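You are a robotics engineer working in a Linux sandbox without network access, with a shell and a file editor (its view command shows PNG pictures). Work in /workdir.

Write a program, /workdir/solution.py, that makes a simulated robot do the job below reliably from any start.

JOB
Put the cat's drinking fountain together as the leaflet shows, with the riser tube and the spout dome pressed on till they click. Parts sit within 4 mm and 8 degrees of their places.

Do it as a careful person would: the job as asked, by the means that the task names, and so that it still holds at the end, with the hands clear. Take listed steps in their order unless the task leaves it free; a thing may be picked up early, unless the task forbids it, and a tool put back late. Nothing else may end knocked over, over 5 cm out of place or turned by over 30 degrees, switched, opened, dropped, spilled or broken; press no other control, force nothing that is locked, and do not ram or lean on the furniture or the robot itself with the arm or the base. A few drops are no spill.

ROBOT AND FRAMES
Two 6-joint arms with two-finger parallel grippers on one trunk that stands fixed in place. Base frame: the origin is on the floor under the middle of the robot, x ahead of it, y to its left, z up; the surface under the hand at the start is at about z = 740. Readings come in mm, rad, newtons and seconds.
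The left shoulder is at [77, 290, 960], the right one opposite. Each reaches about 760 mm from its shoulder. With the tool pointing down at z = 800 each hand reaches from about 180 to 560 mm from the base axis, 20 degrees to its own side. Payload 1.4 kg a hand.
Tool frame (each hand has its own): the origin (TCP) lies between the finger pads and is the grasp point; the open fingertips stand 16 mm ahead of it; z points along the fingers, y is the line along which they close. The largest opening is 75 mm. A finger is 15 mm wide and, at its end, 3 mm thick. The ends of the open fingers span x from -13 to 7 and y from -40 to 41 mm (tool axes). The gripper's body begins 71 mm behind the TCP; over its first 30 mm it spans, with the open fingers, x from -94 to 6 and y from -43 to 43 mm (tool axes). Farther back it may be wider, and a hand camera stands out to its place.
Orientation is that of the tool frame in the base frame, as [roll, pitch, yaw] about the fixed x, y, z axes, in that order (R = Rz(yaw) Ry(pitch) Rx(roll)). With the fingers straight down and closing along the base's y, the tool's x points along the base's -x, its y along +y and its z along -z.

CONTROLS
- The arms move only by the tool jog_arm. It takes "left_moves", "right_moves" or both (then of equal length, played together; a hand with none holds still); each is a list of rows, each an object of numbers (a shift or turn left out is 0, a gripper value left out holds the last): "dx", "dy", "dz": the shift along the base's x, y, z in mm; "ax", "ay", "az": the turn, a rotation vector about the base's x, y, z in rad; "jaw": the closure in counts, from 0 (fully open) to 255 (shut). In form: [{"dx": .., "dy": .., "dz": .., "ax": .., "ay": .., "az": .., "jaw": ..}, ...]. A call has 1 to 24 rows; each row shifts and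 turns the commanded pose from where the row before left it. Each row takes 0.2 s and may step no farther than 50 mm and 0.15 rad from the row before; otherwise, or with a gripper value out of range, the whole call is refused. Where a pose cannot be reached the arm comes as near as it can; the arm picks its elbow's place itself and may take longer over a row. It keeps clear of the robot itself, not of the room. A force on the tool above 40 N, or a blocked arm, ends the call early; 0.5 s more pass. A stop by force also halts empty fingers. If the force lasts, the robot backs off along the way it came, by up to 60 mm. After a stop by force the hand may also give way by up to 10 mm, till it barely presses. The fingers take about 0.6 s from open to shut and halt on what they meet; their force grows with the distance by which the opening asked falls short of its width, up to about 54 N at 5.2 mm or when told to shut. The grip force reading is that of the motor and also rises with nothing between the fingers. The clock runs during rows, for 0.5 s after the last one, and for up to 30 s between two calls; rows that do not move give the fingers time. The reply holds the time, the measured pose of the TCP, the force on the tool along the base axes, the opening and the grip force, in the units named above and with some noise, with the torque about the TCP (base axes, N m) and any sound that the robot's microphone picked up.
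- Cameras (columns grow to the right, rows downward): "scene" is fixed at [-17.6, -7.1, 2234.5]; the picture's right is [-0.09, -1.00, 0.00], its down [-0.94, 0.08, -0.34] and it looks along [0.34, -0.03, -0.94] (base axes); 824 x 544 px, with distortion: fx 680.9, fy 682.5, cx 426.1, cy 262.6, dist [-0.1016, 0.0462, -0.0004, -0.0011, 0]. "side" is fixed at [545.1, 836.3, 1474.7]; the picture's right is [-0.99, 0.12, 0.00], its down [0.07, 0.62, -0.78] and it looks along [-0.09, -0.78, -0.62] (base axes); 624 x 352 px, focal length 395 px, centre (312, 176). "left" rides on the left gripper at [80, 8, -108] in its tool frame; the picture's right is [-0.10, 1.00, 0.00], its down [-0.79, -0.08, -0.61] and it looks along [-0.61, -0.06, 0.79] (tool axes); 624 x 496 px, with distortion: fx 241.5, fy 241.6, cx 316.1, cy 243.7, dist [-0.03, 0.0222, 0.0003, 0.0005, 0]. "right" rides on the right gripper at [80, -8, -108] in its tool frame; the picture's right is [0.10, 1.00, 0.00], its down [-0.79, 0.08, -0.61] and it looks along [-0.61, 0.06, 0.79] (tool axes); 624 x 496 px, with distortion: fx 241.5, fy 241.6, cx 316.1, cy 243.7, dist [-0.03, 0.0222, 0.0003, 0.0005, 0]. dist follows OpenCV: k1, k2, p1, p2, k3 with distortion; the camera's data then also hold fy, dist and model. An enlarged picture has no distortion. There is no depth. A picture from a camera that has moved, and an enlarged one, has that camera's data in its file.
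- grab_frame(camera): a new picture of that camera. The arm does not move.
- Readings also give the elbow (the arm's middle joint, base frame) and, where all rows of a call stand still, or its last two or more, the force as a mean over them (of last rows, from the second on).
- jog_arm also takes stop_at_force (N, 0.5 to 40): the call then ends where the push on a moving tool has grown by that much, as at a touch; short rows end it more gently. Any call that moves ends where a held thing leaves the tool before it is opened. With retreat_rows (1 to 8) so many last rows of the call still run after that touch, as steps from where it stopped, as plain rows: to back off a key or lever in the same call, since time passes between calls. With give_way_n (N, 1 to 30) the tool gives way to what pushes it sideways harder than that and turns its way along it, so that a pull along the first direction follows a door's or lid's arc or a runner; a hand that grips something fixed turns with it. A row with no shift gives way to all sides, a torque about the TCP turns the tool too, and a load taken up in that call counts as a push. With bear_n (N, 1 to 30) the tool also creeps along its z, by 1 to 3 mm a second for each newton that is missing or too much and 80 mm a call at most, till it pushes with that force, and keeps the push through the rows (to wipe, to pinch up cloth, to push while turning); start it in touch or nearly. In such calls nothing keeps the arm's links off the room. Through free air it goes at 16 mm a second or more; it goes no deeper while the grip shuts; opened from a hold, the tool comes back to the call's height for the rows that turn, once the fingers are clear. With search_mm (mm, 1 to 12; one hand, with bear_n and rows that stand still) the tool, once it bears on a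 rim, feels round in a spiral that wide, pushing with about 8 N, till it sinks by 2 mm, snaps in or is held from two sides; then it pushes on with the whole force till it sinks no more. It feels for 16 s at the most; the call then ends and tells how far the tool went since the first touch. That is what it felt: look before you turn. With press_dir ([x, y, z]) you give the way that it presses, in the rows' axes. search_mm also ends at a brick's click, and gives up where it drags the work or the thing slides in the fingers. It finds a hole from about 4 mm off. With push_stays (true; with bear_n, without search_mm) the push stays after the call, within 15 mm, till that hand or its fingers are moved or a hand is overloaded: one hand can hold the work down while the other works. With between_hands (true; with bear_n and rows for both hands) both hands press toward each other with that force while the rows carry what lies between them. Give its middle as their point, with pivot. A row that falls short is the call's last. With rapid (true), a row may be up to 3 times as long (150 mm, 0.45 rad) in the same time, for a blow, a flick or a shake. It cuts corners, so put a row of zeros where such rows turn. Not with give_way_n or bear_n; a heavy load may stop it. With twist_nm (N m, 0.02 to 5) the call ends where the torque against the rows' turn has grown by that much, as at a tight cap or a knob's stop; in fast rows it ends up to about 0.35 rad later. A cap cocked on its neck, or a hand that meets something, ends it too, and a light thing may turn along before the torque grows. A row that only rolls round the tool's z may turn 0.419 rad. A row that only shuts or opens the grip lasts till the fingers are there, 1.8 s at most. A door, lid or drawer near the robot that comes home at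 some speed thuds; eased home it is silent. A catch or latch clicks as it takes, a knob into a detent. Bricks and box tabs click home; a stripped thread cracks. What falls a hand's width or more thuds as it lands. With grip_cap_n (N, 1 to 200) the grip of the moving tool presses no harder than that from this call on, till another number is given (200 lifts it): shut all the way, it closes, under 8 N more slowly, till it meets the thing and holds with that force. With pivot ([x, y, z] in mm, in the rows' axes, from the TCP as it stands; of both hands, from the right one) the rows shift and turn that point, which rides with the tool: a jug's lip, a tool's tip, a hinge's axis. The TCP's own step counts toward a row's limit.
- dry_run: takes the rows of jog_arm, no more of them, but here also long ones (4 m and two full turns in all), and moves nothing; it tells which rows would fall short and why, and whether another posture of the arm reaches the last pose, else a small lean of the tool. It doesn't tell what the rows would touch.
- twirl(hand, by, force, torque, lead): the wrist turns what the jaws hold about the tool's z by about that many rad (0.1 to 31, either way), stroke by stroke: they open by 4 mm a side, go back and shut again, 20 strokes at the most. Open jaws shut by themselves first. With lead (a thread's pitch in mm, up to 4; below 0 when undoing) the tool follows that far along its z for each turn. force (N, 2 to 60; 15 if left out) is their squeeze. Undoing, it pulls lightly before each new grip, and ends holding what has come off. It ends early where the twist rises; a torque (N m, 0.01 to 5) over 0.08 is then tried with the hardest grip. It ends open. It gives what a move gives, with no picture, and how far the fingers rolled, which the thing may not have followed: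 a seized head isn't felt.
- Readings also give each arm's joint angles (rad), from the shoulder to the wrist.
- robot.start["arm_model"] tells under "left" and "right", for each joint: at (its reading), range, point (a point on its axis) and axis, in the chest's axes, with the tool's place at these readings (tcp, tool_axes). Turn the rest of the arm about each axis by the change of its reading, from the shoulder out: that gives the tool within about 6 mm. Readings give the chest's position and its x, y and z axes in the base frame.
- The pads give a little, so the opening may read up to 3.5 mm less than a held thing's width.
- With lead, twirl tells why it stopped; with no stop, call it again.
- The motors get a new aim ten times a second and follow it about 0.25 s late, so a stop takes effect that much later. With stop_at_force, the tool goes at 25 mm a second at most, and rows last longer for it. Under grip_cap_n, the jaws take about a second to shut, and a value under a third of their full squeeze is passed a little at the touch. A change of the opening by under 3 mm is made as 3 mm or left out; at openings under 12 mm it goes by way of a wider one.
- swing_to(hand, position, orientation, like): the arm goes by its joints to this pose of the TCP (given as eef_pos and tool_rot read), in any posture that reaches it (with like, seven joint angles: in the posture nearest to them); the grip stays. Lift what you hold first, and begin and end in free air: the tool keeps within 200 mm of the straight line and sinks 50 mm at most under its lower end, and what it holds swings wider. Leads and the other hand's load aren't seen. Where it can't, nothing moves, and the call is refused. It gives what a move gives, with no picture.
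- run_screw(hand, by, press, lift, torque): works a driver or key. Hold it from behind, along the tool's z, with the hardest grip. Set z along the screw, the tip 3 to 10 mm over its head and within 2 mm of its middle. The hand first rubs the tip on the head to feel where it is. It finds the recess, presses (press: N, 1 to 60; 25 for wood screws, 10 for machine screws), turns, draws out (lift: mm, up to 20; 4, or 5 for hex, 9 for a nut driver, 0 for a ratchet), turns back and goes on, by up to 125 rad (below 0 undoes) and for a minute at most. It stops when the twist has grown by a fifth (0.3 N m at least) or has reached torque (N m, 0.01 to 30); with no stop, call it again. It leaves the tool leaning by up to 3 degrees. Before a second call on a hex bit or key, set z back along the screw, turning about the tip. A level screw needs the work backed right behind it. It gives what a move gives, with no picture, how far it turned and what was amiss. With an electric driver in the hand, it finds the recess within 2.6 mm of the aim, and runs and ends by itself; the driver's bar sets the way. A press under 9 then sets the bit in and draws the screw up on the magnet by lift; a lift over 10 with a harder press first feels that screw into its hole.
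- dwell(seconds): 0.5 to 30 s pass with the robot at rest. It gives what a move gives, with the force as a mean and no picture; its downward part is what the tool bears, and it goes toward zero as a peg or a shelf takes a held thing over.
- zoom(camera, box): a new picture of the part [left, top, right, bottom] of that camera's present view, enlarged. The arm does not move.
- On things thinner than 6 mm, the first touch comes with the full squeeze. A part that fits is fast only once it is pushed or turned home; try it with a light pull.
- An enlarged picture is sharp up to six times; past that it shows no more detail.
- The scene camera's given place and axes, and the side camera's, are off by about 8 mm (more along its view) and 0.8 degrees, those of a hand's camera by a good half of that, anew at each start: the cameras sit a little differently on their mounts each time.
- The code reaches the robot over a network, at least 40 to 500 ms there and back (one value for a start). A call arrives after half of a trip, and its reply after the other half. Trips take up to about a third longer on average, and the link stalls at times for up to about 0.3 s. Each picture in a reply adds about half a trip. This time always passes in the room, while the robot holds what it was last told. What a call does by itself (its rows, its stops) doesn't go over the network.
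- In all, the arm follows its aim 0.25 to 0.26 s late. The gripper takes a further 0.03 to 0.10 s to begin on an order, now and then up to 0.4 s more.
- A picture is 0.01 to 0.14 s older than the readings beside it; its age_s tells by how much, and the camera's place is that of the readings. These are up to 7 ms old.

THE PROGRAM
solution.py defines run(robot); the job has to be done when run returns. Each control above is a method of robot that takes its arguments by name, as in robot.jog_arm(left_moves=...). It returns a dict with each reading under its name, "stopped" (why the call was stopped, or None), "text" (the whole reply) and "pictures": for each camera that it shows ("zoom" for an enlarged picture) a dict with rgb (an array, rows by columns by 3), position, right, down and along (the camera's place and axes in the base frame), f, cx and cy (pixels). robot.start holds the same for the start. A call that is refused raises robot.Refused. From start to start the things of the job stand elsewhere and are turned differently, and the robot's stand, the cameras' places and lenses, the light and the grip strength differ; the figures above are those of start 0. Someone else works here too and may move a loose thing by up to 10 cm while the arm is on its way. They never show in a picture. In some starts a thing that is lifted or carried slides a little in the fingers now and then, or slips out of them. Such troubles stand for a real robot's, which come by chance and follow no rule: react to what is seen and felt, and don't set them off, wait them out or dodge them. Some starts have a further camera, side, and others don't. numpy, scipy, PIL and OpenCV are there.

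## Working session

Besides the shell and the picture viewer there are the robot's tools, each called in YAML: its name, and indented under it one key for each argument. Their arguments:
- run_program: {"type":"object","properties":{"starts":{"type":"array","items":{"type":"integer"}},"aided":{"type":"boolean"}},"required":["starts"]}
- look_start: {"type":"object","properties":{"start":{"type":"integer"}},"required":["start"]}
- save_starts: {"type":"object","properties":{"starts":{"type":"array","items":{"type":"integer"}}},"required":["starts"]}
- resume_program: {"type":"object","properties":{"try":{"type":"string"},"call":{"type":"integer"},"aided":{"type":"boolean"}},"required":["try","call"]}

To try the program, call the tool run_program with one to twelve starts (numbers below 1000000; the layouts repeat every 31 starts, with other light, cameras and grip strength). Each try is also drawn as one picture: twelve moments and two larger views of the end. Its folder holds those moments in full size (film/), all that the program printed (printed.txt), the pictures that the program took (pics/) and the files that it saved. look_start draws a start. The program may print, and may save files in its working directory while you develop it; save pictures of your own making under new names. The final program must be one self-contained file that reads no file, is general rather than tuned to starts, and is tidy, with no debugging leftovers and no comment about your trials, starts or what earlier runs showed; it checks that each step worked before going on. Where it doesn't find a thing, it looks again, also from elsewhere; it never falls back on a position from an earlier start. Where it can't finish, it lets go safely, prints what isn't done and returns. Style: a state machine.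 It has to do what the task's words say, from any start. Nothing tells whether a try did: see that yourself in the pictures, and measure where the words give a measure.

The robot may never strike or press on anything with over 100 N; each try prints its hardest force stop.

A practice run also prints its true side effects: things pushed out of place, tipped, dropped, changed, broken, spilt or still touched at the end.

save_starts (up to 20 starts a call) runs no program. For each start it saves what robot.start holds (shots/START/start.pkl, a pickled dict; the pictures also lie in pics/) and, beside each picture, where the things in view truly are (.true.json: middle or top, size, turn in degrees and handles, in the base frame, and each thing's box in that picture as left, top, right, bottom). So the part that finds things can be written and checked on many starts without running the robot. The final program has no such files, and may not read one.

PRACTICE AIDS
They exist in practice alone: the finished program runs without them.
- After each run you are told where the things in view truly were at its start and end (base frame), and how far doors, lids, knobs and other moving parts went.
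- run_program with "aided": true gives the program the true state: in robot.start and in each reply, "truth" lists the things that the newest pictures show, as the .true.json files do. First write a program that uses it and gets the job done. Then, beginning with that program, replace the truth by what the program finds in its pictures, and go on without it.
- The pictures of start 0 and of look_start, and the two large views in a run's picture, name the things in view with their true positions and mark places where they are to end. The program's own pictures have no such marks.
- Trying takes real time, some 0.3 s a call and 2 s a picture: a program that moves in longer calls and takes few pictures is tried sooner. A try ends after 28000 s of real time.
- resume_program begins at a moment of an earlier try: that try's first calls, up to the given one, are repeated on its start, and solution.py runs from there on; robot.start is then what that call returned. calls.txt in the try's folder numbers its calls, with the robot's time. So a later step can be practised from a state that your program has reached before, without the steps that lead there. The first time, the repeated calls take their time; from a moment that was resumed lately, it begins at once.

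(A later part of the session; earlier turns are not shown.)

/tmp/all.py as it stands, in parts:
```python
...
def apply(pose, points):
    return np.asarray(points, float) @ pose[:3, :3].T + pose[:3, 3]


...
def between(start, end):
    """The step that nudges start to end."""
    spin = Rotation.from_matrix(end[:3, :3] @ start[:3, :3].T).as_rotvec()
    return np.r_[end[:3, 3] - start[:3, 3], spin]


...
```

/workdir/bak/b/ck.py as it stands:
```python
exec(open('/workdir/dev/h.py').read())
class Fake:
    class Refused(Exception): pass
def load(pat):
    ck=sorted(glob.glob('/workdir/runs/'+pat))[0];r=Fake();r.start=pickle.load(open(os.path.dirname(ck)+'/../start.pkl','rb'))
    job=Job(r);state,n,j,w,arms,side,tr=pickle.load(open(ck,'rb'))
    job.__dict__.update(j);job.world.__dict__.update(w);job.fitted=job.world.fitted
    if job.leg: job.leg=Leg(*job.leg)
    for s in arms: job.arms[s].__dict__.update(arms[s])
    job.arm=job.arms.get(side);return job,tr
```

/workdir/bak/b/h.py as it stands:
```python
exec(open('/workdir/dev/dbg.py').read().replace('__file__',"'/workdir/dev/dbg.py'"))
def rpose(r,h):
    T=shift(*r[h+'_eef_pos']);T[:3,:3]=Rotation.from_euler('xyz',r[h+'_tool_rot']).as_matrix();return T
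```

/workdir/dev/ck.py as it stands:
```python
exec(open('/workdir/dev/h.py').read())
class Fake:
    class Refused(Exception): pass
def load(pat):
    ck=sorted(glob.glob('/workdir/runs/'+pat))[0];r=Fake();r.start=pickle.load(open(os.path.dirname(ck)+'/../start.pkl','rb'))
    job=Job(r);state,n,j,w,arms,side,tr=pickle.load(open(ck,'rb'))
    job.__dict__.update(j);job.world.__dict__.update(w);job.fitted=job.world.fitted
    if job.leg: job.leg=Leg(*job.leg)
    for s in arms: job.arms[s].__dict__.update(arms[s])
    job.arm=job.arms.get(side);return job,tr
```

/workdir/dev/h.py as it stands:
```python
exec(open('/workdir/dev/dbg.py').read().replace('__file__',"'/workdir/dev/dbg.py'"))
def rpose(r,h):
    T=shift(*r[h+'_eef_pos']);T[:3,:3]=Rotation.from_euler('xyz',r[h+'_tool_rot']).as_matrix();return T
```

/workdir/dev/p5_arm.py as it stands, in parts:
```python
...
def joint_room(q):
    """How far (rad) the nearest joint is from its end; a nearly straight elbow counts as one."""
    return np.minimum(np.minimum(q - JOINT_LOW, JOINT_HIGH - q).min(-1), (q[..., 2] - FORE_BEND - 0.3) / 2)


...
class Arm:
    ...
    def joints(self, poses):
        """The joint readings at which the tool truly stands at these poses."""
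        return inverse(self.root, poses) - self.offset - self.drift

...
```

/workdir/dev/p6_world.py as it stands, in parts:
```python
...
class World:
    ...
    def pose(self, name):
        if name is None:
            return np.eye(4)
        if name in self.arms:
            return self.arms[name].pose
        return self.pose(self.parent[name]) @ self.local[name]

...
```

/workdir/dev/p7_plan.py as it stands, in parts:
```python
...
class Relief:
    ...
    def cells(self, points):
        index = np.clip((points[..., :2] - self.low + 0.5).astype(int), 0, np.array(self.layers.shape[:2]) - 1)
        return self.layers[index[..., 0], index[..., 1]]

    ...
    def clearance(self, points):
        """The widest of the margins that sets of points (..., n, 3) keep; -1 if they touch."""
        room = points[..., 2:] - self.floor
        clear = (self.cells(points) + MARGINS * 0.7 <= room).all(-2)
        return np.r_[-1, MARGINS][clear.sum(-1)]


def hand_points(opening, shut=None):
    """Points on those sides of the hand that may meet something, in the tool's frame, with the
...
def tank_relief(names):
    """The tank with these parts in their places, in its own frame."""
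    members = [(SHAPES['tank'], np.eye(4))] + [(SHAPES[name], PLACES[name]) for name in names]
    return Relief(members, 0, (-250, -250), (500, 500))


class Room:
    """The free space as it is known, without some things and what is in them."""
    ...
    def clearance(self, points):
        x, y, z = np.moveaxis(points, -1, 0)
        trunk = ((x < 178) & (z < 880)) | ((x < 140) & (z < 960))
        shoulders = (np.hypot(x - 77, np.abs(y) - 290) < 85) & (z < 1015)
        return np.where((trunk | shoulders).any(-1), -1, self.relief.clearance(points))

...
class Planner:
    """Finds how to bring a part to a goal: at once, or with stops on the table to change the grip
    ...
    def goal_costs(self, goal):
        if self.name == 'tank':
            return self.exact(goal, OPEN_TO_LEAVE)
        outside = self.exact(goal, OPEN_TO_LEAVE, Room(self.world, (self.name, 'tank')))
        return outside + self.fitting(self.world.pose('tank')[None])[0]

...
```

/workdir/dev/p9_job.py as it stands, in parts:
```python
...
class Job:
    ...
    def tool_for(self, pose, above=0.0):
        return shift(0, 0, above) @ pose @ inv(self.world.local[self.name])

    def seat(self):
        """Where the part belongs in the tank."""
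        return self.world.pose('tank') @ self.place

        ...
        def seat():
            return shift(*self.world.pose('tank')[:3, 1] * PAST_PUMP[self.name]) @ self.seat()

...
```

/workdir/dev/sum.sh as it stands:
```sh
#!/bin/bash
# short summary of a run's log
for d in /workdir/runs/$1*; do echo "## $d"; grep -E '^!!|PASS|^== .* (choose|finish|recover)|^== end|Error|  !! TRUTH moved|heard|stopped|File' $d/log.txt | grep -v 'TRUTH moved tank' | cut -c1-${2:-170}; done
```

run_program:
  starts: [2,3,4,5,9,13,19,6,10,11,12,14]
  aided: true

```text
start 2: the program ran to its end; ended at 540 s after 341 calls; force stops 0; side effects: none; picture: runs/028_start2/film.png
truly, at the start (base frame, mm): fountain tank middle [476.0, 165.0, 782.0], turned 134.0 degrees; fountain pump middle [539.0, 318.0, 763.0], turned -91.0 degrees; foam block middle [448.0, -57.0, 755.0], turned 128.0 degrees; pump cover middle [666.0, 325.0, 760.0], turned 35.0 degrees; filter deck middle [564.0, 537.0, 752.0], turned -21.0 degrees; carbon filter middle [440.0, 381.0, 749.0], turned -33.0 degrees; drinking plate middle [606.0, -109.0, 754.0], turned 47.0 degrees; riser tube middle [377.0, -45.0, 790.0], turned -90.0 degrees; spout dome middle [559.0, -284.0, 757.0], turned -97.0 degrees; drying stand middle [377.0, -85.0, 753.0], turned -90.0 degrees
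truly, at the end (base frame, mm): fountain tank middle [476.0, 121.0, 782.0], turned 150.0 degrees; fountain pump middle [462.0, 97.0, 767.0], turned 150.0 degrees; foam block middle [478.0, 126.0, 759.0], turned -30.0 degrees; pump cover middle [468.0, 108.0, 764.0], turned 150.0 degrees; filter deck middle [477.0, 121.0, 806.0], turned 150.0 degrees; carbon filter middle [492.0, 145.0, 806.0], turned -30.0 degrees; drinking plate middle [476.0, 121.0, 833.0], turned 150.0 degrees; riser tube middle [458.0, 90.0, 821.0], turned -105.0 degrees; spout dome middle [458.0, 90.0, 866.0], turned -53.0 degrees; drying stand middle [376.0, -84.0, 753.0], turned -89.0 degrees
The fountain is put together.
end 341 calls ['pump', 'foam', 'cover', 'riser', 'deck', 'filter', 'plate', 'dome']

start 3: the program ran to its end; ended at 744 s after 467 calls; force stops 1, the hardest at 40 N; side effects: none; picture: runs/028_start3/film.png
truly, at the start (base frame, mm): fountain tank middle [473.0, 61.0, 782.0], turned 55.0 degrees; fountain pump middle [257.0, 218.0, 763.0], turned 101.0 degrees; foam block middle [239.0, 74.0, 755.0], turned -39.0 degrees; pump cover middle [390.0, 252.0, 760.0], turned 160.0 degrees; filter deck middle [463.0, 494.0, 752.0], turned -143.0 degrees; carbon filter middle [282.0, 459.0, 749.0], turned 44.0 degrees; drinking plate middle [479.0, -203.0, 754.0], turned -122.0 degrees; riser tube middle [310.0, -233.0, 790.0], turned -117.0 degrees; spout dome middle [267.0, -147.0, 757.0], turned 162.0 degrees; drying stand middle [292.0, -269.0, 753.0], turned -117.0 degrees; leaflet middle [726.0, -22.0, 873.0], turned -90.0 degrees
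truly, at the end (base frame, mm): fountain tank middle [373.0, -24.0, 782.0], turned 120.0 degrees; fountain pump middle [348.0, -38.0, 767.0], turned 120.0 degrees; foam block middle [378.0, -21.0, 759.0], turned -60.0 degrees; pump cover middle [360.0, -31.0, 764.0], turned 120.0 degrees; filter deck middle [372.0, -24.0, 806.0], turned 120.0 degrees; carbon filter middle [397.0, -10.0, 806.0], turned -60.0 degrees; drinking plate middle [372.0, -25.0, 833.0], turned 120.0 degrees; riser tube middle [342.0, -42.0, 821.0], turned 3.0 degrees; spout dome middle [342.0, -42.0, 866.0], turned -18.0 degrees; drying stand middle [293.0, -269.0, 753.0], turned -117.0 degrees
pump: no room for the hand
pump: no room for the hand
foam: stopped in row 2 (left hand): the force on the tool passed its limit at 40 N (the readings are from after the stop); the commanded pose is now the measured one
foam: no room for the hand
The fountain is put together.
end 467 calls ['pump', 'foam', 'cover', 'riser', 'deck', 'filter', 'plate', 'dome']

start 4: the program ran to its end; ended at 734 s after 379 calls; force stops 0; side effects: none; picture: runs/028_start4/film.png
truly, at the start (base frame, mm): fountain tank middle [469.0, 126.0, 782.0], turned -179.0 degrees; fountain pump middle [658.0, 232.0, 763.0], turned -137.0 degrees; foam block middle [614.0, 52.0, 755.0], turned 125.0 degrees; pump cover middle [541.0, 271.0, 760.0], turned -112.0 degrees; filter deck middle [472.0, 518.0, 752.0], turned 18.0 degrees; carbon filter middle [417.0, 277.0, 749.0], turned 65.0 degrees; drinking plate middle [671.0, -119.0, 754.0], turned 23.0 degrees; riser tube middle [431.0, -96.0, 790.0], turned -78.0 degrees; spout dome middle [499.0, -190.0, 760.0], turned -162.0 degrees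; drying stand middle [440.0, -135.0, 753.0], turned -78.0 degrees
truly, at the end (base frame, mm): fountain tank middle [455.0, 55.0, 782.0], turned 180.0 degrees; fountain pump middle [455.0, 27.0, 767.0], turned -179.0 degrees; foam block middle [454.0, 61.0, 759.0], turned 180.0 degrees; pump cover middle [455.0, 40.0, 764.0], turned 179.0 degrees; filter deck middle [455.0, 54.0, 806.0], turned 180.0 degrees; carbon filter middle [456.0, 82.0, 806.0], turned 0.0 degrees; drinking plate middle [456.0, 54.0, 833.0], turned 179.0 degrees; riser tube middle [455.0, 19.0, 821.0], turned -46.0 degrees; spout dome middle [455.0, 19.0, 866.0], turned 164.0 degrees; drying stand middle [438.0, -136.0, 753.0], turned -76.0 degrees
plate: stopped in row 4 (right hand): the held thing left the tool; the commanded pose is now the measured one
The fountain is put together.
end 379 calls ['pump', 'foam', 'cover', 'riser', 'deck', 'filter', 'plate', 'dome']

start 5: the program ran to its end; ended at 339 s after 235 calls; force stops 0; side effects: none; picture: runs/028_start5/film.png
truly, at the start (base frame, mm): fountain tank middle [592.0, 33.0, 782.0], turned 85.0 degrees; fountain pump middle [417.0, 499.0, 763.0], turned -24.0 degrees; foam block middle [580.0, 183.0, 755.0], turned -119.0 degrees; pump cover middle [420.0, 88.0, 760.0], turned -9.0 degrees; filter deck middle [520.0, 329.0, 752.0], turned -172.0 degrees; carbon filter middle [378.0, 393.0, 749.0], turned -73.0 degrees; drinking plate middle [722.0, -290.0, 754.0], turned -33.0 degrees; riser tube middle [456.0, -229.0, 790.0], turned -97.0 degrees; spout dome middle [425.0, -127.0, 757.0], turned 71.0 degrees; drying stand middle [451.0, -268.0, 753.0], turned -97.0 degrees
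truly, at the end (base frame, mm): fountain tank middle [535.0, 14.0, 782.0], turned 61.0 degrees; fountain pump middle [511.0, 27.0, 767.0], turned 62.0 degrees; foam block middle [585.0, 139.0, 755.0], turned -163.0 degrees; pump cover middle [420.0, 88.0, 760.0], turned -9.0 degrees; filter deck middle [520.0, 329.0, 752.0], turned -172.0 degrees; carbon filter middle [378.0, 393.0, 749.0], turned -73.0 degrees; drinking plate middle [722.0, -290.0, 754.0], turned -33.0 degrees; riser tube middle [456.0, -229.0, 790.0], turned -97.0 degrees; spout dome middle [425.0, -127.0, 757.0], turned 71.0 degrees; drying stand middle [451.0, -268.0, 753.0], turned -97.0 degrees
foam: no room for the hand
foam: no room for the hand
foam: no room for the hand
foam: no room for the hand
foam: no room for the hand
foam: no room for the hand
foam: no room for the hand
foam: no room for the hand
foam: no room for the hand
foam: no room for the hand
foam: no room for the hand
foam: no room for the hand
foam: no room for the hand
foam: no route
foam: no route
foam: no route
foam: no route
Not fitted: foam, cover, riser, deck, filter, plate, dome
end 235 calls ['pump']

start 9: the program ran to its end; ended at 574 s after 367 calls; force stops 0; side effects: none; picture: runs/028_start9/film.png
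truly, at the start (base frame, mm): fountain tank middle [465.0, 95.0, 782.0], turned -31.0 degrees; fountain pump middle [308.0, 273.0, 763.0], turned 126.0 degrees; foam block middle [232.0, -76.0, 755.0], turned 75.0 degrees; pump cover middle [442.0, 263.0, 760.0], turned 5.0 degrees; filter deck middle [354.0, 409.0, 752.0], turned -96.0 degrees; carbon filter middle [247.0, 141.0, 749.0], turned -148.0 degrees; drinking plate middle [496.0, -133.0, 754.0], turned -176.0 degrees; riser tube middle [234.0, -205.0, 790.0], turned -70.0 degrees; spout dome middle [342.0, -237.0, 757.0], turned -159.0 degrees; drying stand middle [247.0, -242.0, 753.0], turned -70.0 degrees; leaflet middle [705.0, 126.0, 873.0], turned -90.0 degrees
truly, at the end (base frame, mm): fountain tank middle [383.0, 47.0, 782.0], turned 136.0 degrees; fountain pump middle [362.0, 27.0, 767.0], turned 136.0 degrees; foam block middle [386.0, 52.0, 759.0], turned 136.0 degrees; pump cover middle [372.0, 36.0, 764.0], turned 136.0 degrees; filter deck middle [382.0, 47.0, 806.0], turned 136.0 degrees; carbon filter middle [402.0, 67.0, 806.0], turned 136.0 degrees; drinking plate middle [382.0, 48.0, 833.0], turned 136.0 degrees; riser tube middle [357.0, 21.0, 821.0], turned -26.0 degrees; spout dome middle [357.0, 21.0, 866.0], turned -175.0 degrees; drying stand middle [247.0, -242.0, 753.0], turned -70.0 degrees
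tank: stopped in row 4 (left hand): the held thing left the tool; the commanded pose is now the measured one
The fountain is put together.
end 367 calls ['pump', 'foam', 'cover', 'riser', 'deck', 'filter', 'plate', 'dome']

start 13: the program ran to its end; ended at 696 s after 433 calls; force stops 0; side effects: none; picture: runs/028_start13/film.png
truly, at the start (base frame, mm): fountain tank middle [521.0, -35.0, 782.0], turned 11.0 degrees; fountain pump middle [349.0, 131.0, 763.0], turned 89.0 degrees; foam block middle [443.0, -165.0, 755.0], turned 89.0 degrees; pump cover middle [642.0, 207.0, 760.0], turned -121.0 degrees; filter deck middle [449.0, 291.0, 752.0], turned -3.0 degrees; carbon filter middle [364.0, -129.0, 749.0], turned -108.0 degrees; drinking plate middle [542.0, -331.0, 754.0], turned 5.0 degrees; riser tube middle [369.0, -296.0, 790.0], turned -96.0 degrees; spout dome middle [477.0, -457.0, 757.0], turned -89.0 degrees; drying stand middle [365.0, -336.0, 753.0], turned -96.0 degrees
truly, at the end (base frame, mm): fountain tank middle [450.0, 8.0, 782.0], turned 57.0 degrees; fountain pump middle [425.0, 23.0, 767.0], turned 57.0 degrees; foam block middle [454.0, 6.0, 759.0], turned -123.0 degrees; pump cover middle [437.0, 16.0, 764.0], turned 57.0 degrees; filter deck middle [449.0, 10.0, 806.0], turned 58.0 degrees; carbon filter middle [473.0, -5.0, 806.0], turned -122.0 degrees; drinking plate middle [449.0, 10.0, 833.0], turned 57.0 degrees; riser tube middle [419.0, 28.0, 821.0], turned -37.0 degrees; spout dome middle [419.0, 28.0, 866.0], turned -44.0 degrees; drying stand middle [364.0, -336.0, 753.0], turned -95.0 degrees
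foam: no room for the hand
foam: no room for the hand
foam: no room for the hand
foam: no room for the hand
The fountain is put together.
end 433 calls ['pump', 'foam', 'cover', 'riser', 'deck', 'filter', 'plate', 'dome']

start 19: the program ran to its end; ended at 638 s after 328 calls; force stops 0; side effects: none; picture: runs/028_start19/film.png
truly, at the start (base frame, mm): fountain tank middle [459.0, 16.0, 782.0], turned 4.0 degrees; fountain pump middle [321.0, 228.0, 763.0], turned -158.0 degrees; foam block middle [388.0, 145.0, 755.0], turned -98.0 degrees; pump cover middle [279.0, -20.0, 760.0], turned -93.0 degrees; filter deck middle [516.0, 202.0, 752.0], turned 171.0 degrees; carbon filter middle [369.0, 453.0, 749.0], turned -77.0 degrees; drinking plate middle [490.0, -230.0, 754.0], turned -19.0 degrees; riser tube middle [305.0, -225.0, 790.0], turned -127.0 degrees; spout dome middle [265.0, -313.0, 765.0], turned -107.0 degrees; drying stand middle [281.0, -257.0, 753.0], turned -127.0 degrees
truly, at the end (base frame, mm): fountain tank middle [421.0, -7.0, 782.0], turned 89.0 degrees; fountain pump middle [392.0, -6.0, 767.0], turned 89.0 degrees; foam block middle [427.0, -6.0, 759.0], turned -91.0 degrees; pump cover middle [406.0, -7.0, 764.0], turned 89.0 degrees; filter deck middle [419.0, -6.0, 806.0], turned 89.0 degrees; carbon filter middle [448.0, -7.0, 806.0], turned 89.0 degrees; drinking plate middle [420.0, -7.0, 833.0], turned 89.0 degrees; riser tube middle [384.0, -6.0, 821.0], turned -112.0 degrees; spout dome middle [384.0, -6.0, 866.0], turned -107.0 degrees; drying stand middle [281.0, -257.0, 753.0], turned -127.0 degrees
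The fountain is put together.
end 328 calls ['pump', 'foam', 'cover', 'riser', 'deck', 'filter', 'plate', 'dome']

start 6: the program ran to its end; ended at 468 s after 300 calls; force stops 0; side effects: none; picture: runs/028_start6/film.png
truly, at the start (base frame, mm): fountain tank middle [408.0, 69.0, 782.0], turned 176.0 degrees; fountain pump middle [282.0, 197.0, 763.0], turned -6.0 degrees; foam block middle [416.0, 215.0, 755.0], turned -98.0 degrees; pump cover middle [337.0, 427.0, 760.0], turned 165.0 degrees; filter deck middle [531.0, 376.0, 752.0], turned 155.0 degrees; carbon filter middle [378.0, 571.0, 749.0], turned -174.0 degrees; drinking plate middle [619.0, -219.0, 754.0], turned 106.0 degrees; riser tube middle [412.0, -215.0, 790.0], turned -111.0 degrees; spout dome middle [309.0, -207.0, 757.0], turned 87.0 degrees; drying stand middle [398.0, -252.0, 753.0], turned -111.0 degrees
truly, at the end (base frame, mm): fountain tank middle [386.0, 3.0, 782.0], turned 120.0 degrees; fountain pump middle [361.0, -11.0, 767.0], turned 121.0 degrees; foam block middle [390.0, 7.0, 759.0], turned -60.0 degrees; pump cover middle [373.0, -5.0, 764.0], turned 120.0 degrees; filter deck middle [385.0, 3.0, 806.0], turned 120.0 degrees; carbon filter middle [410.0, 17.0, 806.0], turned 120.0 degrees; drinking plate middle [385.0, 3.0, 833.0], turned 120.0 degrees; riser tube middle [354.0, -15.0, 821.0], turned 9.0 degrees; spout dome middle [354.0, -15.0, 866.0], turned 161.0 degrees; drying stand middle [396.0, -253.0, 753.0], turned -110.0 degrees
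The fountain is put together.
end 300 calls ['pump', 'foam', 'cover', 'riser', 'deck', 'filter', 'plate', 'dome']

start 10: the program ran to its end; ended at 825 s after 436 calls; force stops 0; side effects: none; picture: runs/028_start10/film.png
truly, at the start (base frame, mm): fountain tank middle [485.0, 60.0, 782.0], turned 171.0 degrees; fountain pump middle [263.0, 177.0, 763.0], turned 112.0 degrees; foam block middle [353.0, 102.0, 755.0], turned 74.0 degrees; pump cover middle [526.0, 205.0, 760.0], turned -63.0 degrees; filter deck middle [345.0, 473.0, 752.0], turned 2.0 degrees; carbon filter middle [544.0, 409.0, 749.0], turned 75.0 degrees; drinking plate middle [578.0, -227.0, 754.0], turned 173.0 degrees; riser tube middle [347.0, -121.0, 790.0], turned -122.0 degrees; spout dome middle [374.0, -330.0, 757.0], turned -150.0 degrees; drying stand middle [326.0, -155.0, 753.0], turned -122.0 degrees
truly, at the end (base frame, mm): fountain tank middle [440.0, -15.0, 782.0], turned 133.0 degrees; fountain pump middle [420.0, -34.0, 767.0], turned 132.0 degrees; foam block middle [445.0, -11.0, 759.0], turned -47.0 degrees; pump cover middle [429.0, -25.0, 764.0], turned 133.0 degrees; filter deck middle [440.0, -15.0, 806.0], turned 133.0 degrees; carbon filter middle [461.0, 4.0, 806.0], turned -47.0 degrees; drinking plate middle [441.0, -15.0, 833.0], turned 133.0 degrees; riser tube middle [414.0, -40.0, 821.0], turned -138.0 degrees; spout dome middle [414.0, -40.0, 866.0], turned -105.0 degrees; drying stand middle [325.0, -155.0, 753.0], turned -121.0 degrees
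pump: stopped in row 10 (left hand): the held thing left the tool; the commanded pose is now the measured one
foam: no room for the hand
foam: no room for the hand
foam: no room for the hand
foam: no room for the hand
foam: no room for the hand
The fountain is put together.
end 436 calls ['pump', 'foam', 'cover', 'riser', 'deck', 'filter', 'plate', 'dome']

start 11: the program ran to its end; ended at 666 s after 376 calls; force stops 0; side effects: none; picture: runs/028_start11/film.png
truly, at the start (base frame, mm): fountain tank middle [480.0, -133.0, 782.0], turned 9.0 degrees; fountain pump middle [468.0, 0.0, 763.0], turned -155.0 degrees; foam block middle [335.0, 5.0, 755.0], turned 31.0 degrees; pump cover middle [466.0, 175.0, 760.0], turned 1.0 degrees; filter deck middle [511.0, 372.0, 752.0], turned -55.0 degrees; carbon filter middle [298.0, 254.0, 749.0], turned 131.0 degrees; drinking plate middle [530.0, -381.0, 754.0], turned 135.0 degrees; riser tube middle [288.0, -348.0, 790.0], turned -60.0 degrees; spout dome middle [315.0, -253.0, 757.0], turned -172.0 degrees; drying stand middle [308.0, -383.0, 753.0], turned -60.0 degrees
truly, at the end (base frame, mm): fountain tank middle [344.0, -135.0, 782.0], turned -1.0 degrees; fountain pump middle [345.0, -106.0, 767.0], turned -1.0 degrees; foam block middle [344.0, -140.0, 759.0], turned -1.0 degrees; pump cover middle [344.0, -119.0, 764.0], turned -1.0 degrees; filter deck middle [345.0, -134.0, 806.0], turned -1.0 degrees; carbon filter middle [345.0, -162.0, 806.0], turned 179.0 degrees; drinking plate middle [345.0, -133.0, 833.0], turned -1.0 degrees; riser tube middle [345.0, -98.0, 821.0], turned -60.0 degrees; spout dome middle [345.0, -98.0, 866.0], turned -81.0 degrees; drying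 stand middle [308.0, -382.0, 753.0], turned -61.0 degrees
cover: does not go in
The fountain is put together.
end 376 calls ['pump', 'foam', 'cover', 'riser', 'deck', 'filter', 'plate', 'dome']

start 12: the program ran to its end; ended at 516 s after 329 calls; force stops 0; side effects: none; picture: runs/028_start12/film.png
truly, at the start (base frame, mm): fountain tank middle [489.0, 59.0, 782.0], turned -153.0 degrees; fountain pump middle [304.0, 81.0, 763.0], turned -69.0 degrees; foam block middle [400.0, 209.0, 755.0], turned -39.0 degrees; pump cover middle [515.0, 266.0, 760.0], turned -136.0 degrees; filter deck middle [498.0, 476.0, 752.0], turned 165.0 degrees; carbon filter middle [307.0, 432.0, 749.0], turned 52.0 degrees; drinking plate middle [540.0, -260.0, 754.0], turned -166.0 degrees; riser tube middle [382.0, -118.0, 790.0], turned -93.0 degrees; spout dome middle [354.0, -307.0, 757.0], turned -105.0 degrees; drying stand middle [380.0, -158.0, 753.0], turned -93.0 degrees
truly, at the end (base frame, mm): fountain tank middle [448.0, 29.0, 782.0], turned 151.0 degrees; fountain pump middle [434.0, 4.0, 767.0], turned 151.0 degrees; foam block middle [451.0, 34.0, 759.0], turned 151.0 degrees; pump cover middle [440.0, 16.0, 764.0], turned 151.0 degrees; filter deck middle [447.0, 29.0, 806.0], turned 151.0 degrees; carbon filter middle [461.0, 52.0, 806.0], turned -29.0 degrees; drinking plate middle [447.0, 28.0, 833.0], turned 151.0 degrees; riser tube middle [430.0, -3.0, 821.0], turned -107.0 degrees; spout dome middle [430.0, -3.0, 866.0], turned -105.0 degrees; drying stand middle [379.0, -159.0, 753.0], turned -92.0 degrees
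pump: no room for the hand
The fountain is put together.
end 329 calls ['pump', 'foam', 'cover', 'riser', 'deck', 'filter', 'plate', 'dome']

start 14: the program ran to its end; ended at 818 s after 487 calls; force stops 0; side effects: none; picture: runs/028_start14/film.png
truly, at the start (base frame, mm): fountain tank middle [483.0, 32.0, 782.0], turned 60.0 degrees; fountain pump middle [322.0, 33.0, 763.0], turned 7.0 degrees; foam block middle [334.0, -119.0, 755.0], turned 95.0 degrees; pump cover middle [333.0, 239.0, 760.0], turned -158.0 degrees; filter deck middle [655.0, 321.0, 752.0], turned 128.0 degrees; carbon filter middle [464.0, 235.0, 749.0], turned 50.0 degrees; drinking plate middle [601.0, -401.0, 754.0], turned 164.0 degrees; riser tube middle [396.0, -301.0, 790.0], turned -121.0 degrees; spout dome middle [434.0, -137.0, 757.0], turned 49.0 degrees; drying stand middle [376.0, -336.0, 753.0], turned -121.0 degrees
truly, at the end (base frame, mm): fountain tank middle [465.0, 61.0, 782.0], turned 118.0 degrees; fountain pump middle [440.0, 48.0, 767.0], turned 119.0 degrees; foam block middle [469.0, 64.0, 759.0], turned 118.0 degrees; pump cover middle [452.0, 55.0, 764.0], turned 118.0 degrees; filter deck middle [465.0, 62.0, 806.0], turned 118.0 degrees; carbon filter middle [491.0, 75.0, 806.0], turned -62.0 degrees; drinking plate middle [465.0, 62.0, 833.0], turned 118.0 degrees; riser tube middle [433.0, 45.0, 821.0], turned -75.0 degrees; spout dome middle [433.0, 45.0, 866.0], turned 92.0 degrees; drying stand middle [376.0, -336.0, 753.0], turned -120.0 degrees
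foam: no room for the hand
foam: no room for the hand
foam: does not go in
foam: not seen in its place
foam: no room for the hand
plate: stopped in row 4 (right hand): the held thing left the tool; the commanded pose is now the measured one
The fountain is put together.
end 487 calls ['pump', 'foam', 'cover', 'riser', 'deck', 'filter', 'plate', 'dome']
```

```bash
cd /workdir; cat > /tmp/t5.py <<'E'
exec(open('/workdir/dev/ck.py').read())
for run in sys.argv[1:]:
  L=open('/workdir/runs/%s/log.txt'%run).read().split('\n')
  ns=[int(L[i+1].split()[1][1:]) for i,l in enumerate(L) if 'no room' in l]
  for n in ns[:5]:
    job,tr=load('%s/ck/%04d_recover.pkl'%(run,n));w=job.world;name=job.name
    tool=job.tool_for(job.seat());pts=apply(tool,hand_points(job.arm.opening));room=Room(w,[name])
    lift=room.relief.cells(pts)[:,0]+TABLE-pts[:,2];k=lift.argmax()
    p=Planner(w,name);order=list(PLACES);rel=tank_relief(order[:order.index(name)])
    print(run,n,name,'op %.0f'%job.arm.opening,'clear',room.clearance(pts),'jr %.2f'%joint_room(job.arm.joints(tool)),'worst',hand_points(job.arm.opening)[k],apply(inv(w.pose('tank')),pts[k]).round(0),'lift %.0f'%lift[k],
      'tankframe',rel.clearance(apply(inv(w.pose('tank')),pts)),'tilt %.0f'%deg(np.arccos(-tool[2,2])),'grip off',fmt(between(job.leg.grip,inv(w.local[name]))) if 0 else between(job.leg.grip,inv(w.local[name]))*(1,1,1,57,57,57),'own',p.goal_costs(job.seat())[SIDES.index(job.arm.side),:,-1])
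E
OMP_NUM_THREADS=1 python /tmp/t5.py 028_start5 028_start3 028_start13 028_start10 028_start12 028_start14
```

```text
028_start5 137 foam op 24 clear -1 jr 0.62 worst [ 111.    0. -120.] [ 16. 156.  16.] lift 23 tankframe -1 tilt 54 grip off [  0.75  -6.61   3.5  -17.93  -1.57  -5.33] own [inf inf]
028_start5 160 foam op 24 clear -1 jr 0.46 worst [  6.08 -18.41  -8.  ] [-18.  10.  34.] lift 3 tankframe -1 tilt 38 grip off [ 0.24 -0.68 -0.33 -1.88 -0.45 -0.19] own [ 9. inf]
028_start5 165 foam op 24 clear -1 jr 0.46 worst [  6.08 -18.41  -8.  ] [-18.  10.  34.] lift 3 tankframe -1 tilt 38 grip off [0.17 0.52 0.14 0.39 0.05 0.09] own [12.4  inf]
028_start5 170 foam op 24 clear -1 jr 0.47 worst [  6.08 -18.41  -8.  ] [-18.  10.  34.] lift 3 tankframe -1 tilt 38 grip off [ 0.11  0.58  0.1   0.2  -0.15  0.08] own [15.4  inf]
028_start5 175 foam op 24 clear -1 jr 0.46 worst [  6.08 -18.41  -8.  ] [-18.  10.  34.] lift 3 tankframe -1 tilt 38 grip off [0.14 0.54 0.1  0.24 0.05 0.11] own [18.4  inf]
028_start3 115 pump op 46 clear -1 jr 0.42 worst [-96.   -24.81 -48.  ] [-13. -72.  80.] lift 5 tankframe -1 tilt 1 grip off [-0.37 -3.53 -0.42  0.76  0.3   7.19] own [inf]
028_start3 140 pump op 45 clear -1 jr 0.49 worst [-96.    43.09 -48.  ] [ 35. -71.  81.] lift 3 tankframe 0 tilt 0 grip off [ 0.26 -1.95 -0.55  0.14 -0.08 -4.92] own [inf]
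028_start3 227 foam op 24 clear -1 jr 0.50 worst [-74.53  27.   -34.  ] [ 25. -73.  80.] lift 6 tankframe -1 tilt 9 grip off [-0.21 -2.18  1.54  2.66  0.52 -1.78] own [inf inf]
028_start13 134 foam op 24 clear -1 jr 0.25 worst [-74.53  26.75 -34.  ] [ 27. -72.  75.] lift 11 tankframe -1 tilt 8 grip off [-0.09 -1.33 -2.06  3.58 -0.33  0.45] own [inf inf]
028_start13 157 foam op 24 clear -1 jr 0.27 worst [-74.53 -26.75 -34.  ] [-26. -71.  78.] lift 6 tankframe 0 tilt 8 grip off [-0.02 -0.32  0.37  3.12 -0.18  0.46] own [inf inf]
028_start13 184 foam op 24 clear -1 jr 0.67 worst [ 6.08 18.46 -8.  ] [18. 12. 37.] lift 2 tankframe -1 tilt 36 grip off [-0.07 -1.37  2.04  0.67  0.29  0.26] own [inf inf]
028_start13 189 foam op 24 clear -1 jr 0.68 worst [ 6.08 18.46 -8.  ] [18. 12. 36.] lift 2 tankframe -1 tilt 37 grip off [ 0.   -0.63  0.08 -0.29  0.09 -0.04] own [inf inf]
028_start10 122 foam op 24 clear -1 jr 0.23 worst [-74.53  27.   -34.  ] [ 38. -74.  71.] lift 14 tankframe -1 tilt 7 grip off [-0.19  6.54 -2.9  -4.83 -3.11  7.53] own [inf inf]
028_start10 146 foam op 24 clear -1 jr 0.31 worst [-74.53  13.06 -34.  ] [ 13. -71.  77.] lift 6 tankframe 0 tilt 9 grip off [-0.02  0.46 -0.51 -3.06  0.05  0.23] own [inf inf]
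028_start10 172 foam op 24 clear -1 jr 0.24 worst [-74.53 -26.8  -34.  ] [-28. -72.  75.] lift 10 tankframe -1 tilt 6 grip off [-0.19 -0.59  0.06  5.11  0.02 -0.73] own [inf inf]
028_start10 198 foam op 24 clear -1 jr 0.29 worst [-74.53 -26.7  -34.  ] [-27. -76.  70.] lift 15 tankframe -1 tilt 4 grip off [ 0.18  1.8  -1.89 -7.66  0.69  0.74] own [inf inf]
028_start10 223 foam op 24 clear -1 jr 0.35 worst [-5.6  11.85 16.  ] [-11.  10.  21.] lift 17 tankframe -1 tilt 8 grip off [ 0.65 11.14  2.82 -4.53  1.81 -2.7 ] own [inf inf]
028_start12 94 pump op 44 clear -1 jr 0.35 worst [-96.   -42.79 -48.  ] [-35. -72.  81.] lift 4 tankframe -1 tilt 2 grip off [-0.24 -1.68  0.97  1.37  0.23  4.44] own [inf]
028_start14 101 foam op 24 clear -1 jr 0.31 worst [-74.53 -26.85 -34.  ] [-27. -72.  80.] lift 5 tankframe -1 tilt 9 grip off [-0.28 -1.12  2.71  3.15 -0.52  0.4 ] own [inf inf]
028_start14 126 foam op 24 clear -1 jr 0.31 worst [-74.53 -26.95 -34.  ] [-26. -73.  76.] lift 9 tankframe -1 tilt 7 grip off [-0.16 -1.22 -0.71  4.19  0.02  0.58] own [inf inf]
028_start14 249 foam op 24 clear -1 jr 0.22 worst [  5.  -14.5  16. ] [-14.   9.  24.] lift 12 tankframe -1 tilt 21 grip off [-0.48 -9.71  8.09 -2.83 -1.36 -1.45] own [inf inf]
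```

```bash
cd /workdir; grep -n -B22 -A8 "passed its limit" runs/028_start3/log.txt | grep -v KNOW | cut -c1-210 | head -50
```

```text
266-== #171 t=281 real=605 settle pump 
267-  #172 move r [ 0.1 -0.4 -5.3  0.0  0.0  0.1] -> [-0.3 -0.9 -4.7 -0.1  0.2  0.0] F [1.2 1.4 6.2] calls 1 
268-== #172 t=282 real=607 release pump true c=[349.0, -38.0, 767.0] yaw=120.0 tilt=0 z=[744.0, 790.0] | est [347.6 -39.2 743.1] yaw 119.1 lean 0.2
269-  #175 move r [  0.0   0.0 102.0   0.0   0.0   0.0] -> [ 1.0  1.3  1.4  0.3 -0.3 -0.2] F [ 1.3 -0.6 -1.3] calls 1 
270-== #175 t=287 real=612 check pump 
271-  #176 see right tank m=0.73 sh=0.76 d=[-1.0 -0.7  0.2 -0.1  0.2  0.2] sd=[1.6 1.6 0.9 0.2 0.2 0.7] 0.1s
272-  #176 see right pump m=0.55 sh=0.88 d=[-0.2  0.2 -0.2  0.0 -0.0  0.1] sd=[0.8 0.8 0.4 0.5 0.5 1.3] 0.1s
273-== #176 t=287 real=614 accept pump true c=[349.0, -38.0, 767.0] yaw=120.0 tilt=0 z=[744.0, 790.0] | est [346.7 -40.2 744.2] yaw 119.4 lean 0.3
274-== #176 t=287 real=614 choose pump true c=[349.0, -38.0, 767.0] yaw=120.0 tilt=0 z=[744.0, 790.0] | est [346.7 -40.2 744.3] yaw 119.3 lean 0.3
275-== #176 t=287 real=614 plan foam 
276-== #177 t=292 real=618 approach foam 
277-  #179 see left tank m=0.73 sh=0.28 d=[ 0.1 -2.1  0.1 -0.1  0.0 -0.1] sd=[1.5 1.5 1.3 0.2 0.2 0.3] 0.1s
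278-  #179 see left pump m=0.57 sh=0.13 d=[-0.1 -0.1 -0.2 -0.1 -0.0  0.0] sd=[0.4 0.3 0.5 0.3 0.3 0.5] 0.0s
279-  #179 see left foam m=0.88 sh=1.00 d=[-0.1 -0.8 -0.2 -0.0 -0.1  0.1] sd=[0.5 0.6 0.4 0.2 0.2 0.3] 0.0s
280-  #180 move l [  2.2  -0.4 -25.4   0.4  -0.8   0.2] -> [ 0.0 -0.6  0.7 -0.5 -0.1  0.0] F [-0.7  0.3  0.8] calls 1 
281-== #180 t=298 real=626 take foam true c=[239.0, 74.0, 755.0] yaw=-39.0 tilt=0 z=[740.0, 770.0] | est [238.   72.5 739.9] yaw 140.3 lean 0.2
282-  #181 see left foam m=0.67 sh=1.00 d=[ 0.1 -0.3  0.2 -0.0 -0.0  0.1] sd=[0.9 0.8 0.6 0.2 0.2 0.3] 0.0s
283-  #182 move l [  0.3   0.0 -25.1  -0.6  -0.2   0.2] -> [-1.4 -1.1  0.5 -0.2  0.0 -0.3] F [-0.2 -0.7 -0.4] calls 1 
284-  #183 move l [-1.4 -1.1  0.5 -0.2  0.0 -0.3] -> [ 0.3 -1.5  0.7 -0.1 -0.1 -0.2] F [ 0.5 -0.9 -0.9] calls 1 
285-  #184 move l [ 0.3 -1.5  0.7 -0.1 -0.1 -0.2] -> [-0.9  0.6 -0.3 -0.1  0.2  0.0] F [-0.9  0.8  0.6] calls 1 
286-  #185 see left foam m=0.64 sh=1.00 d=[ 0.0 -0.7  0.2 -0.1 -0.0 -0.0] sd=[0.9 0.8 0.6 0.2 0.2 0.2] 0.1s
287-  !! TRUTH moved foam [239.0, 74.0, 755.0] -39.0 -> [242.0, 71.0, 756.0] -39.0 #186
288:  #186 left {} F [-0.2, -1.0, -0.2] op 25.9 23.7 | stops so far: 1, the hardest at 40 N stopped in row 2 (left hand): the force on the tool passed its limit at 40 N (the readings are from after the stop); t
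289:!! setback stopped in row 2 (left hand): the force on the tool passed its limit at 40 N (the readings are from after the stop); the commanded pose is now the measured one
290-== #186 t=303 real=632 recover foam true c=[242.0, 71.0, 756.0] yaw=-39.0 tilt=1 z=[740.0, 771.0] | est [238.   72.5 739.9] yaw 140.4 lean 0.2
291-  #187 left {} F [0.7, 1.1, -0.3] op 23.7 51.9 | stops so far: 1, the hardest at 40 N
292-  #188 left {} F [-0.3, 0.5, 0.3] op 52.9 0.1 | stops so far: 1, the hardest at 40 N
293-  #189 left {} F [0.2, -0.3, -1.2] op 52.9 0.0 | stops so far: 1, the hardest at 40 N
294-  #189 move l [  0.0   0.0 129.0   0.0   0.0   0.0] -> [ 2.1 -1.9 -1.5 -0.2 -0.2  0.3] F [ 0.2 -0.3 -1.2] calls 1 
295-== #189 t=308 real=638 survey foam 
296-== #189 t=308 real=638 inspect foam 
297-  #191 left {} F [0.6, -1.1, 0.9] op 74.7 0.0 | stops so far: 1, the hardest at 40 N
```

```bash
cd /workdir; for s in 11 14; do dev/sum.sh 028_start$s 150 | grep -v "choose\|PASS.*True" | head -40; done; for s in 2 3 4 6 9 10 12 13 19; do dev/sum.sh 028_start$s 130 | grep "##\|PASS.*False\|TRUTH moved \(stand\|leaf\)"; done
```

```text
## /workdir/runs/028_start11
  !! TRUTH moved pump [468.0, 0.0, 763.0] -155.0 -> [475.0, -3.0, 764.0] -138.0 #85
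  PASS cover 8.2 False height 8.3 -> 9.2 [ 1.0 -0.8  8.7 -0.6  0.3  0.2] ([753.0, 793.0], 0)
  PASS cover 8.2 False height 7.8 -> 9.7 [ 0.5 -1.2  9.1 -0.7 -0.2  0.2] ([753.0, 794.0], 1)
  PASS cover 8.2 False height 8.3 -> 9.4 [ 1.5 -2.0  9.0 -0.4 -0.2  0.2] ([753.0, 794.0], 0)
  PASS cover 8.2 False height 7.9 -> 9.5 [ 1.3 -1.9  8.9 -0.8  0.0  0.3] ([753.0, 794.0], 1)
  PASS cover 8.2 False height 8.1 -> 9.3 [ 2.1 -3.3  8.9 -0.4 -0.3  0.3] ([753.0, 794.0], 0)
  PASS cover 8.2 False height 7.9 -> 9.9 [ 0.9 -2.6  9.2 -0.8 -0.2  0.4] ([753.0, 794.0], 1)
!! setback does not go in
== #189 t=334 real=661 recover cover true c=[343.0, -117.0, 777.0] yaw=-1.0 tilt=1 z=[757.0, 798.0] | est [ 345.3 -115.2  759.5] yaw -0.2 lean 0.8
  #252 right {} F [0.3, -0.8, 14.4] op 14.9 49.8 | heard: snap
  #370 right {} F [-0.5, -1.1, 18.7] op 48.0 49.1 | heard: snap
== #375 t=661 real=1200 finish dome 
== end #376 t=666 real=1203 ['pump', 'foam', 'cover', 'riser', 'deck', 'filter', 'plate', 'dome']
## /workdir/runs/028_start14
!! setback no room for the hand
== #101 t=173 real=418 recover foam true c=[479.0, 72.0, 854.0] yaw=119.0 tilt=2 z=[839.0, 870.0] | est [479.4  80.7 839.5] yaw 120.3 lean 1.1
!! setback no room for the hand
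== #126 t=214 real=492 recover foam true c=[477.0, 69.0, 854.0] yaw=119.0 tilt=3 z=[839.0, 870.0] | est [477.6  77.1 839.4] yaw 120.3 lean 0.2
  !! TRUTH moved foam [326.0, 44.0, 755.0] -46.0 -> [318.0, 35.0, 756.0] -61.0 #147
  PASS foam 8.2 False height 6.9 -> 7.2 [ 5.0 -1.6  6.8  0.1 -1.0 -0.1] ([753.0, 784.0], 2)
  PASS foam 8.2 False height 5.7 -> 7.2 [ 2.6 -1.7  7.1  0.3 -0.3 -0.2] ([753.0, 784.0], 3)
  PASS foam 8.2 False height 7.5 -> 7.2 [ 6.0 -1.1  6.8  0.3 -1.3  0.1] ([752.0, 784.0], 2)
  PASS foam 8.2 False height 6.7 -> 7.6 [ 3.2 -1.8  7.3  0.3 -1.0 -0.2] ([753.0, 784.0], 2)
  PASS foam 8.2 False height 6.2 -> 5.9 [ 5.2 -1.1  5.4  0.3 -1.4  0.1] ([751.0, 783.0], 5)
  PASS foam 8.2 False height 4.5 -> 5.5 [ 3.4 -0.0  5.3  0.4 -0.6  0.2] ([751.0, 783.0], 4)
!! setback does not go in
== #198 t=337 real=696 recover foam true c=[473.0, 67.0, 780.0] yaw=-66.0 tilt=4 z=[763.0, 796.0] | est [476.   76.9 763.3] yaw -60.2 lean 0.4
  PASS foam 8.2 False height 6.2 -> 4.9 [ 6.0  1.6  4.4  0.9 -1.8  0.6] ([747.0, 784.0], 18)
  PASS foam 8.2 False height 4.2 -> 4.9 [ 7.5 -0.7  4.3  0.3 -1.8  0.5] ([747.0, 784.0], 18)
!! setback no room for the hand
== #249 t=424 real=847 recover foam true c=[461.0, 62.0, 859.0] yaw=-63.0 tilt=18 z=[840.0, 877.0] | est [470.4  76.  838.3] yaw -60.9 lean 0.7
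  !! TRUTH moved foam [321.0, 39.0, 758.0] -48.0 -> [325.0, 42.0, 755.0] -48.0 #258
  #341 right {} F [-0.7, 0.0, 15.1] op 14.8 52.1 | heard: snap
  !! TRUTH moved plate [600.0, -402.0, 754.0] 164.0 -> [593.0, -402.0, 754.0] 165.0 #413
  #413 right {} F [1.5, -0.6, -0.9] op 0.0 40.2 | stopped in row 4 (right hand): the held thing left the tool; the commanded pose is now the measured 
  #413 move r [ 0.0  0.0 35.0  0.0  0.0  0.0] -> [-1.6  0.5 -3.3  0.1  0.3  0.0] F [ 1.5 -0.6 -0.9] calls 1 stopped in row 4 (right hand): the held th
!! setback stopped in row 4 (right hand): the held thing left the tool; the commanded pose is now the measured one
== #413 t=703 real=1289 recover plate true c=[593.0, -402.0, 754.0] yaw=165.0 tilt=0 z=[740.0, 767.0] | est [ 611.9 -391.8  777.3] yaw 165.3 lean 0.3
  #481 right {} F [-0.1, 0.4, 14.7] op 47.9 52.0 | heard: snap
== #486 t=813 real=1476 finish dome 
== end #487 t=818 real=1479 ['pump', 'foam', 'cover', 'riser', 'deck', 'filter', 'plate', 'dome']
## /workdir/runs/028_start2
## /workdir/runs/028_start3
  PASS riser 12 False height 11.0 -> 10.9 [ 2.8  2.5 10.6  1.0 -0.9  0.2] ([790.0, 875.0], 1)
## /workdir/runs/028_start4
  PASS dome 15 False height 16.2 -> 17.1 [ 3.1  2.9 15.9  0.6 -1.7 -0.4] ([862.0, 900.0], 4)
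## /workdir/runs/028_start6
  PASS riser 12 False height 9.9 -> 10.4 [ 0.4 -0.8 10.3  0.2 -0.6 -0.2] ([790.0, 875.0], 0)
## /workdir/runs/028_start9
  PASS foam 8.2 False height 7.4 -> 8.0 [ 2.2  1.3  7.9  0.1 -0.2 -0.3] ([753.0, 784.0], 3)
  PASS filter 5.3 False height 3.8 -> 4.9 [ 1.2 -0.6  4.0 -0.8 -0.8  0.5] ([801.0, 821.0], 2)
## /workdir/runs/028_start10
  PASS cover 8.2 False height 8.3 -> 9.5 [ 0.3 -0.6  9.0  0.3 -0.5 -0.1] ([753.0, 795.0], 1)
## /workdir/runs/028_start12
## /workdir/runs/028_start13
## /workdir/runs/028_start19
```

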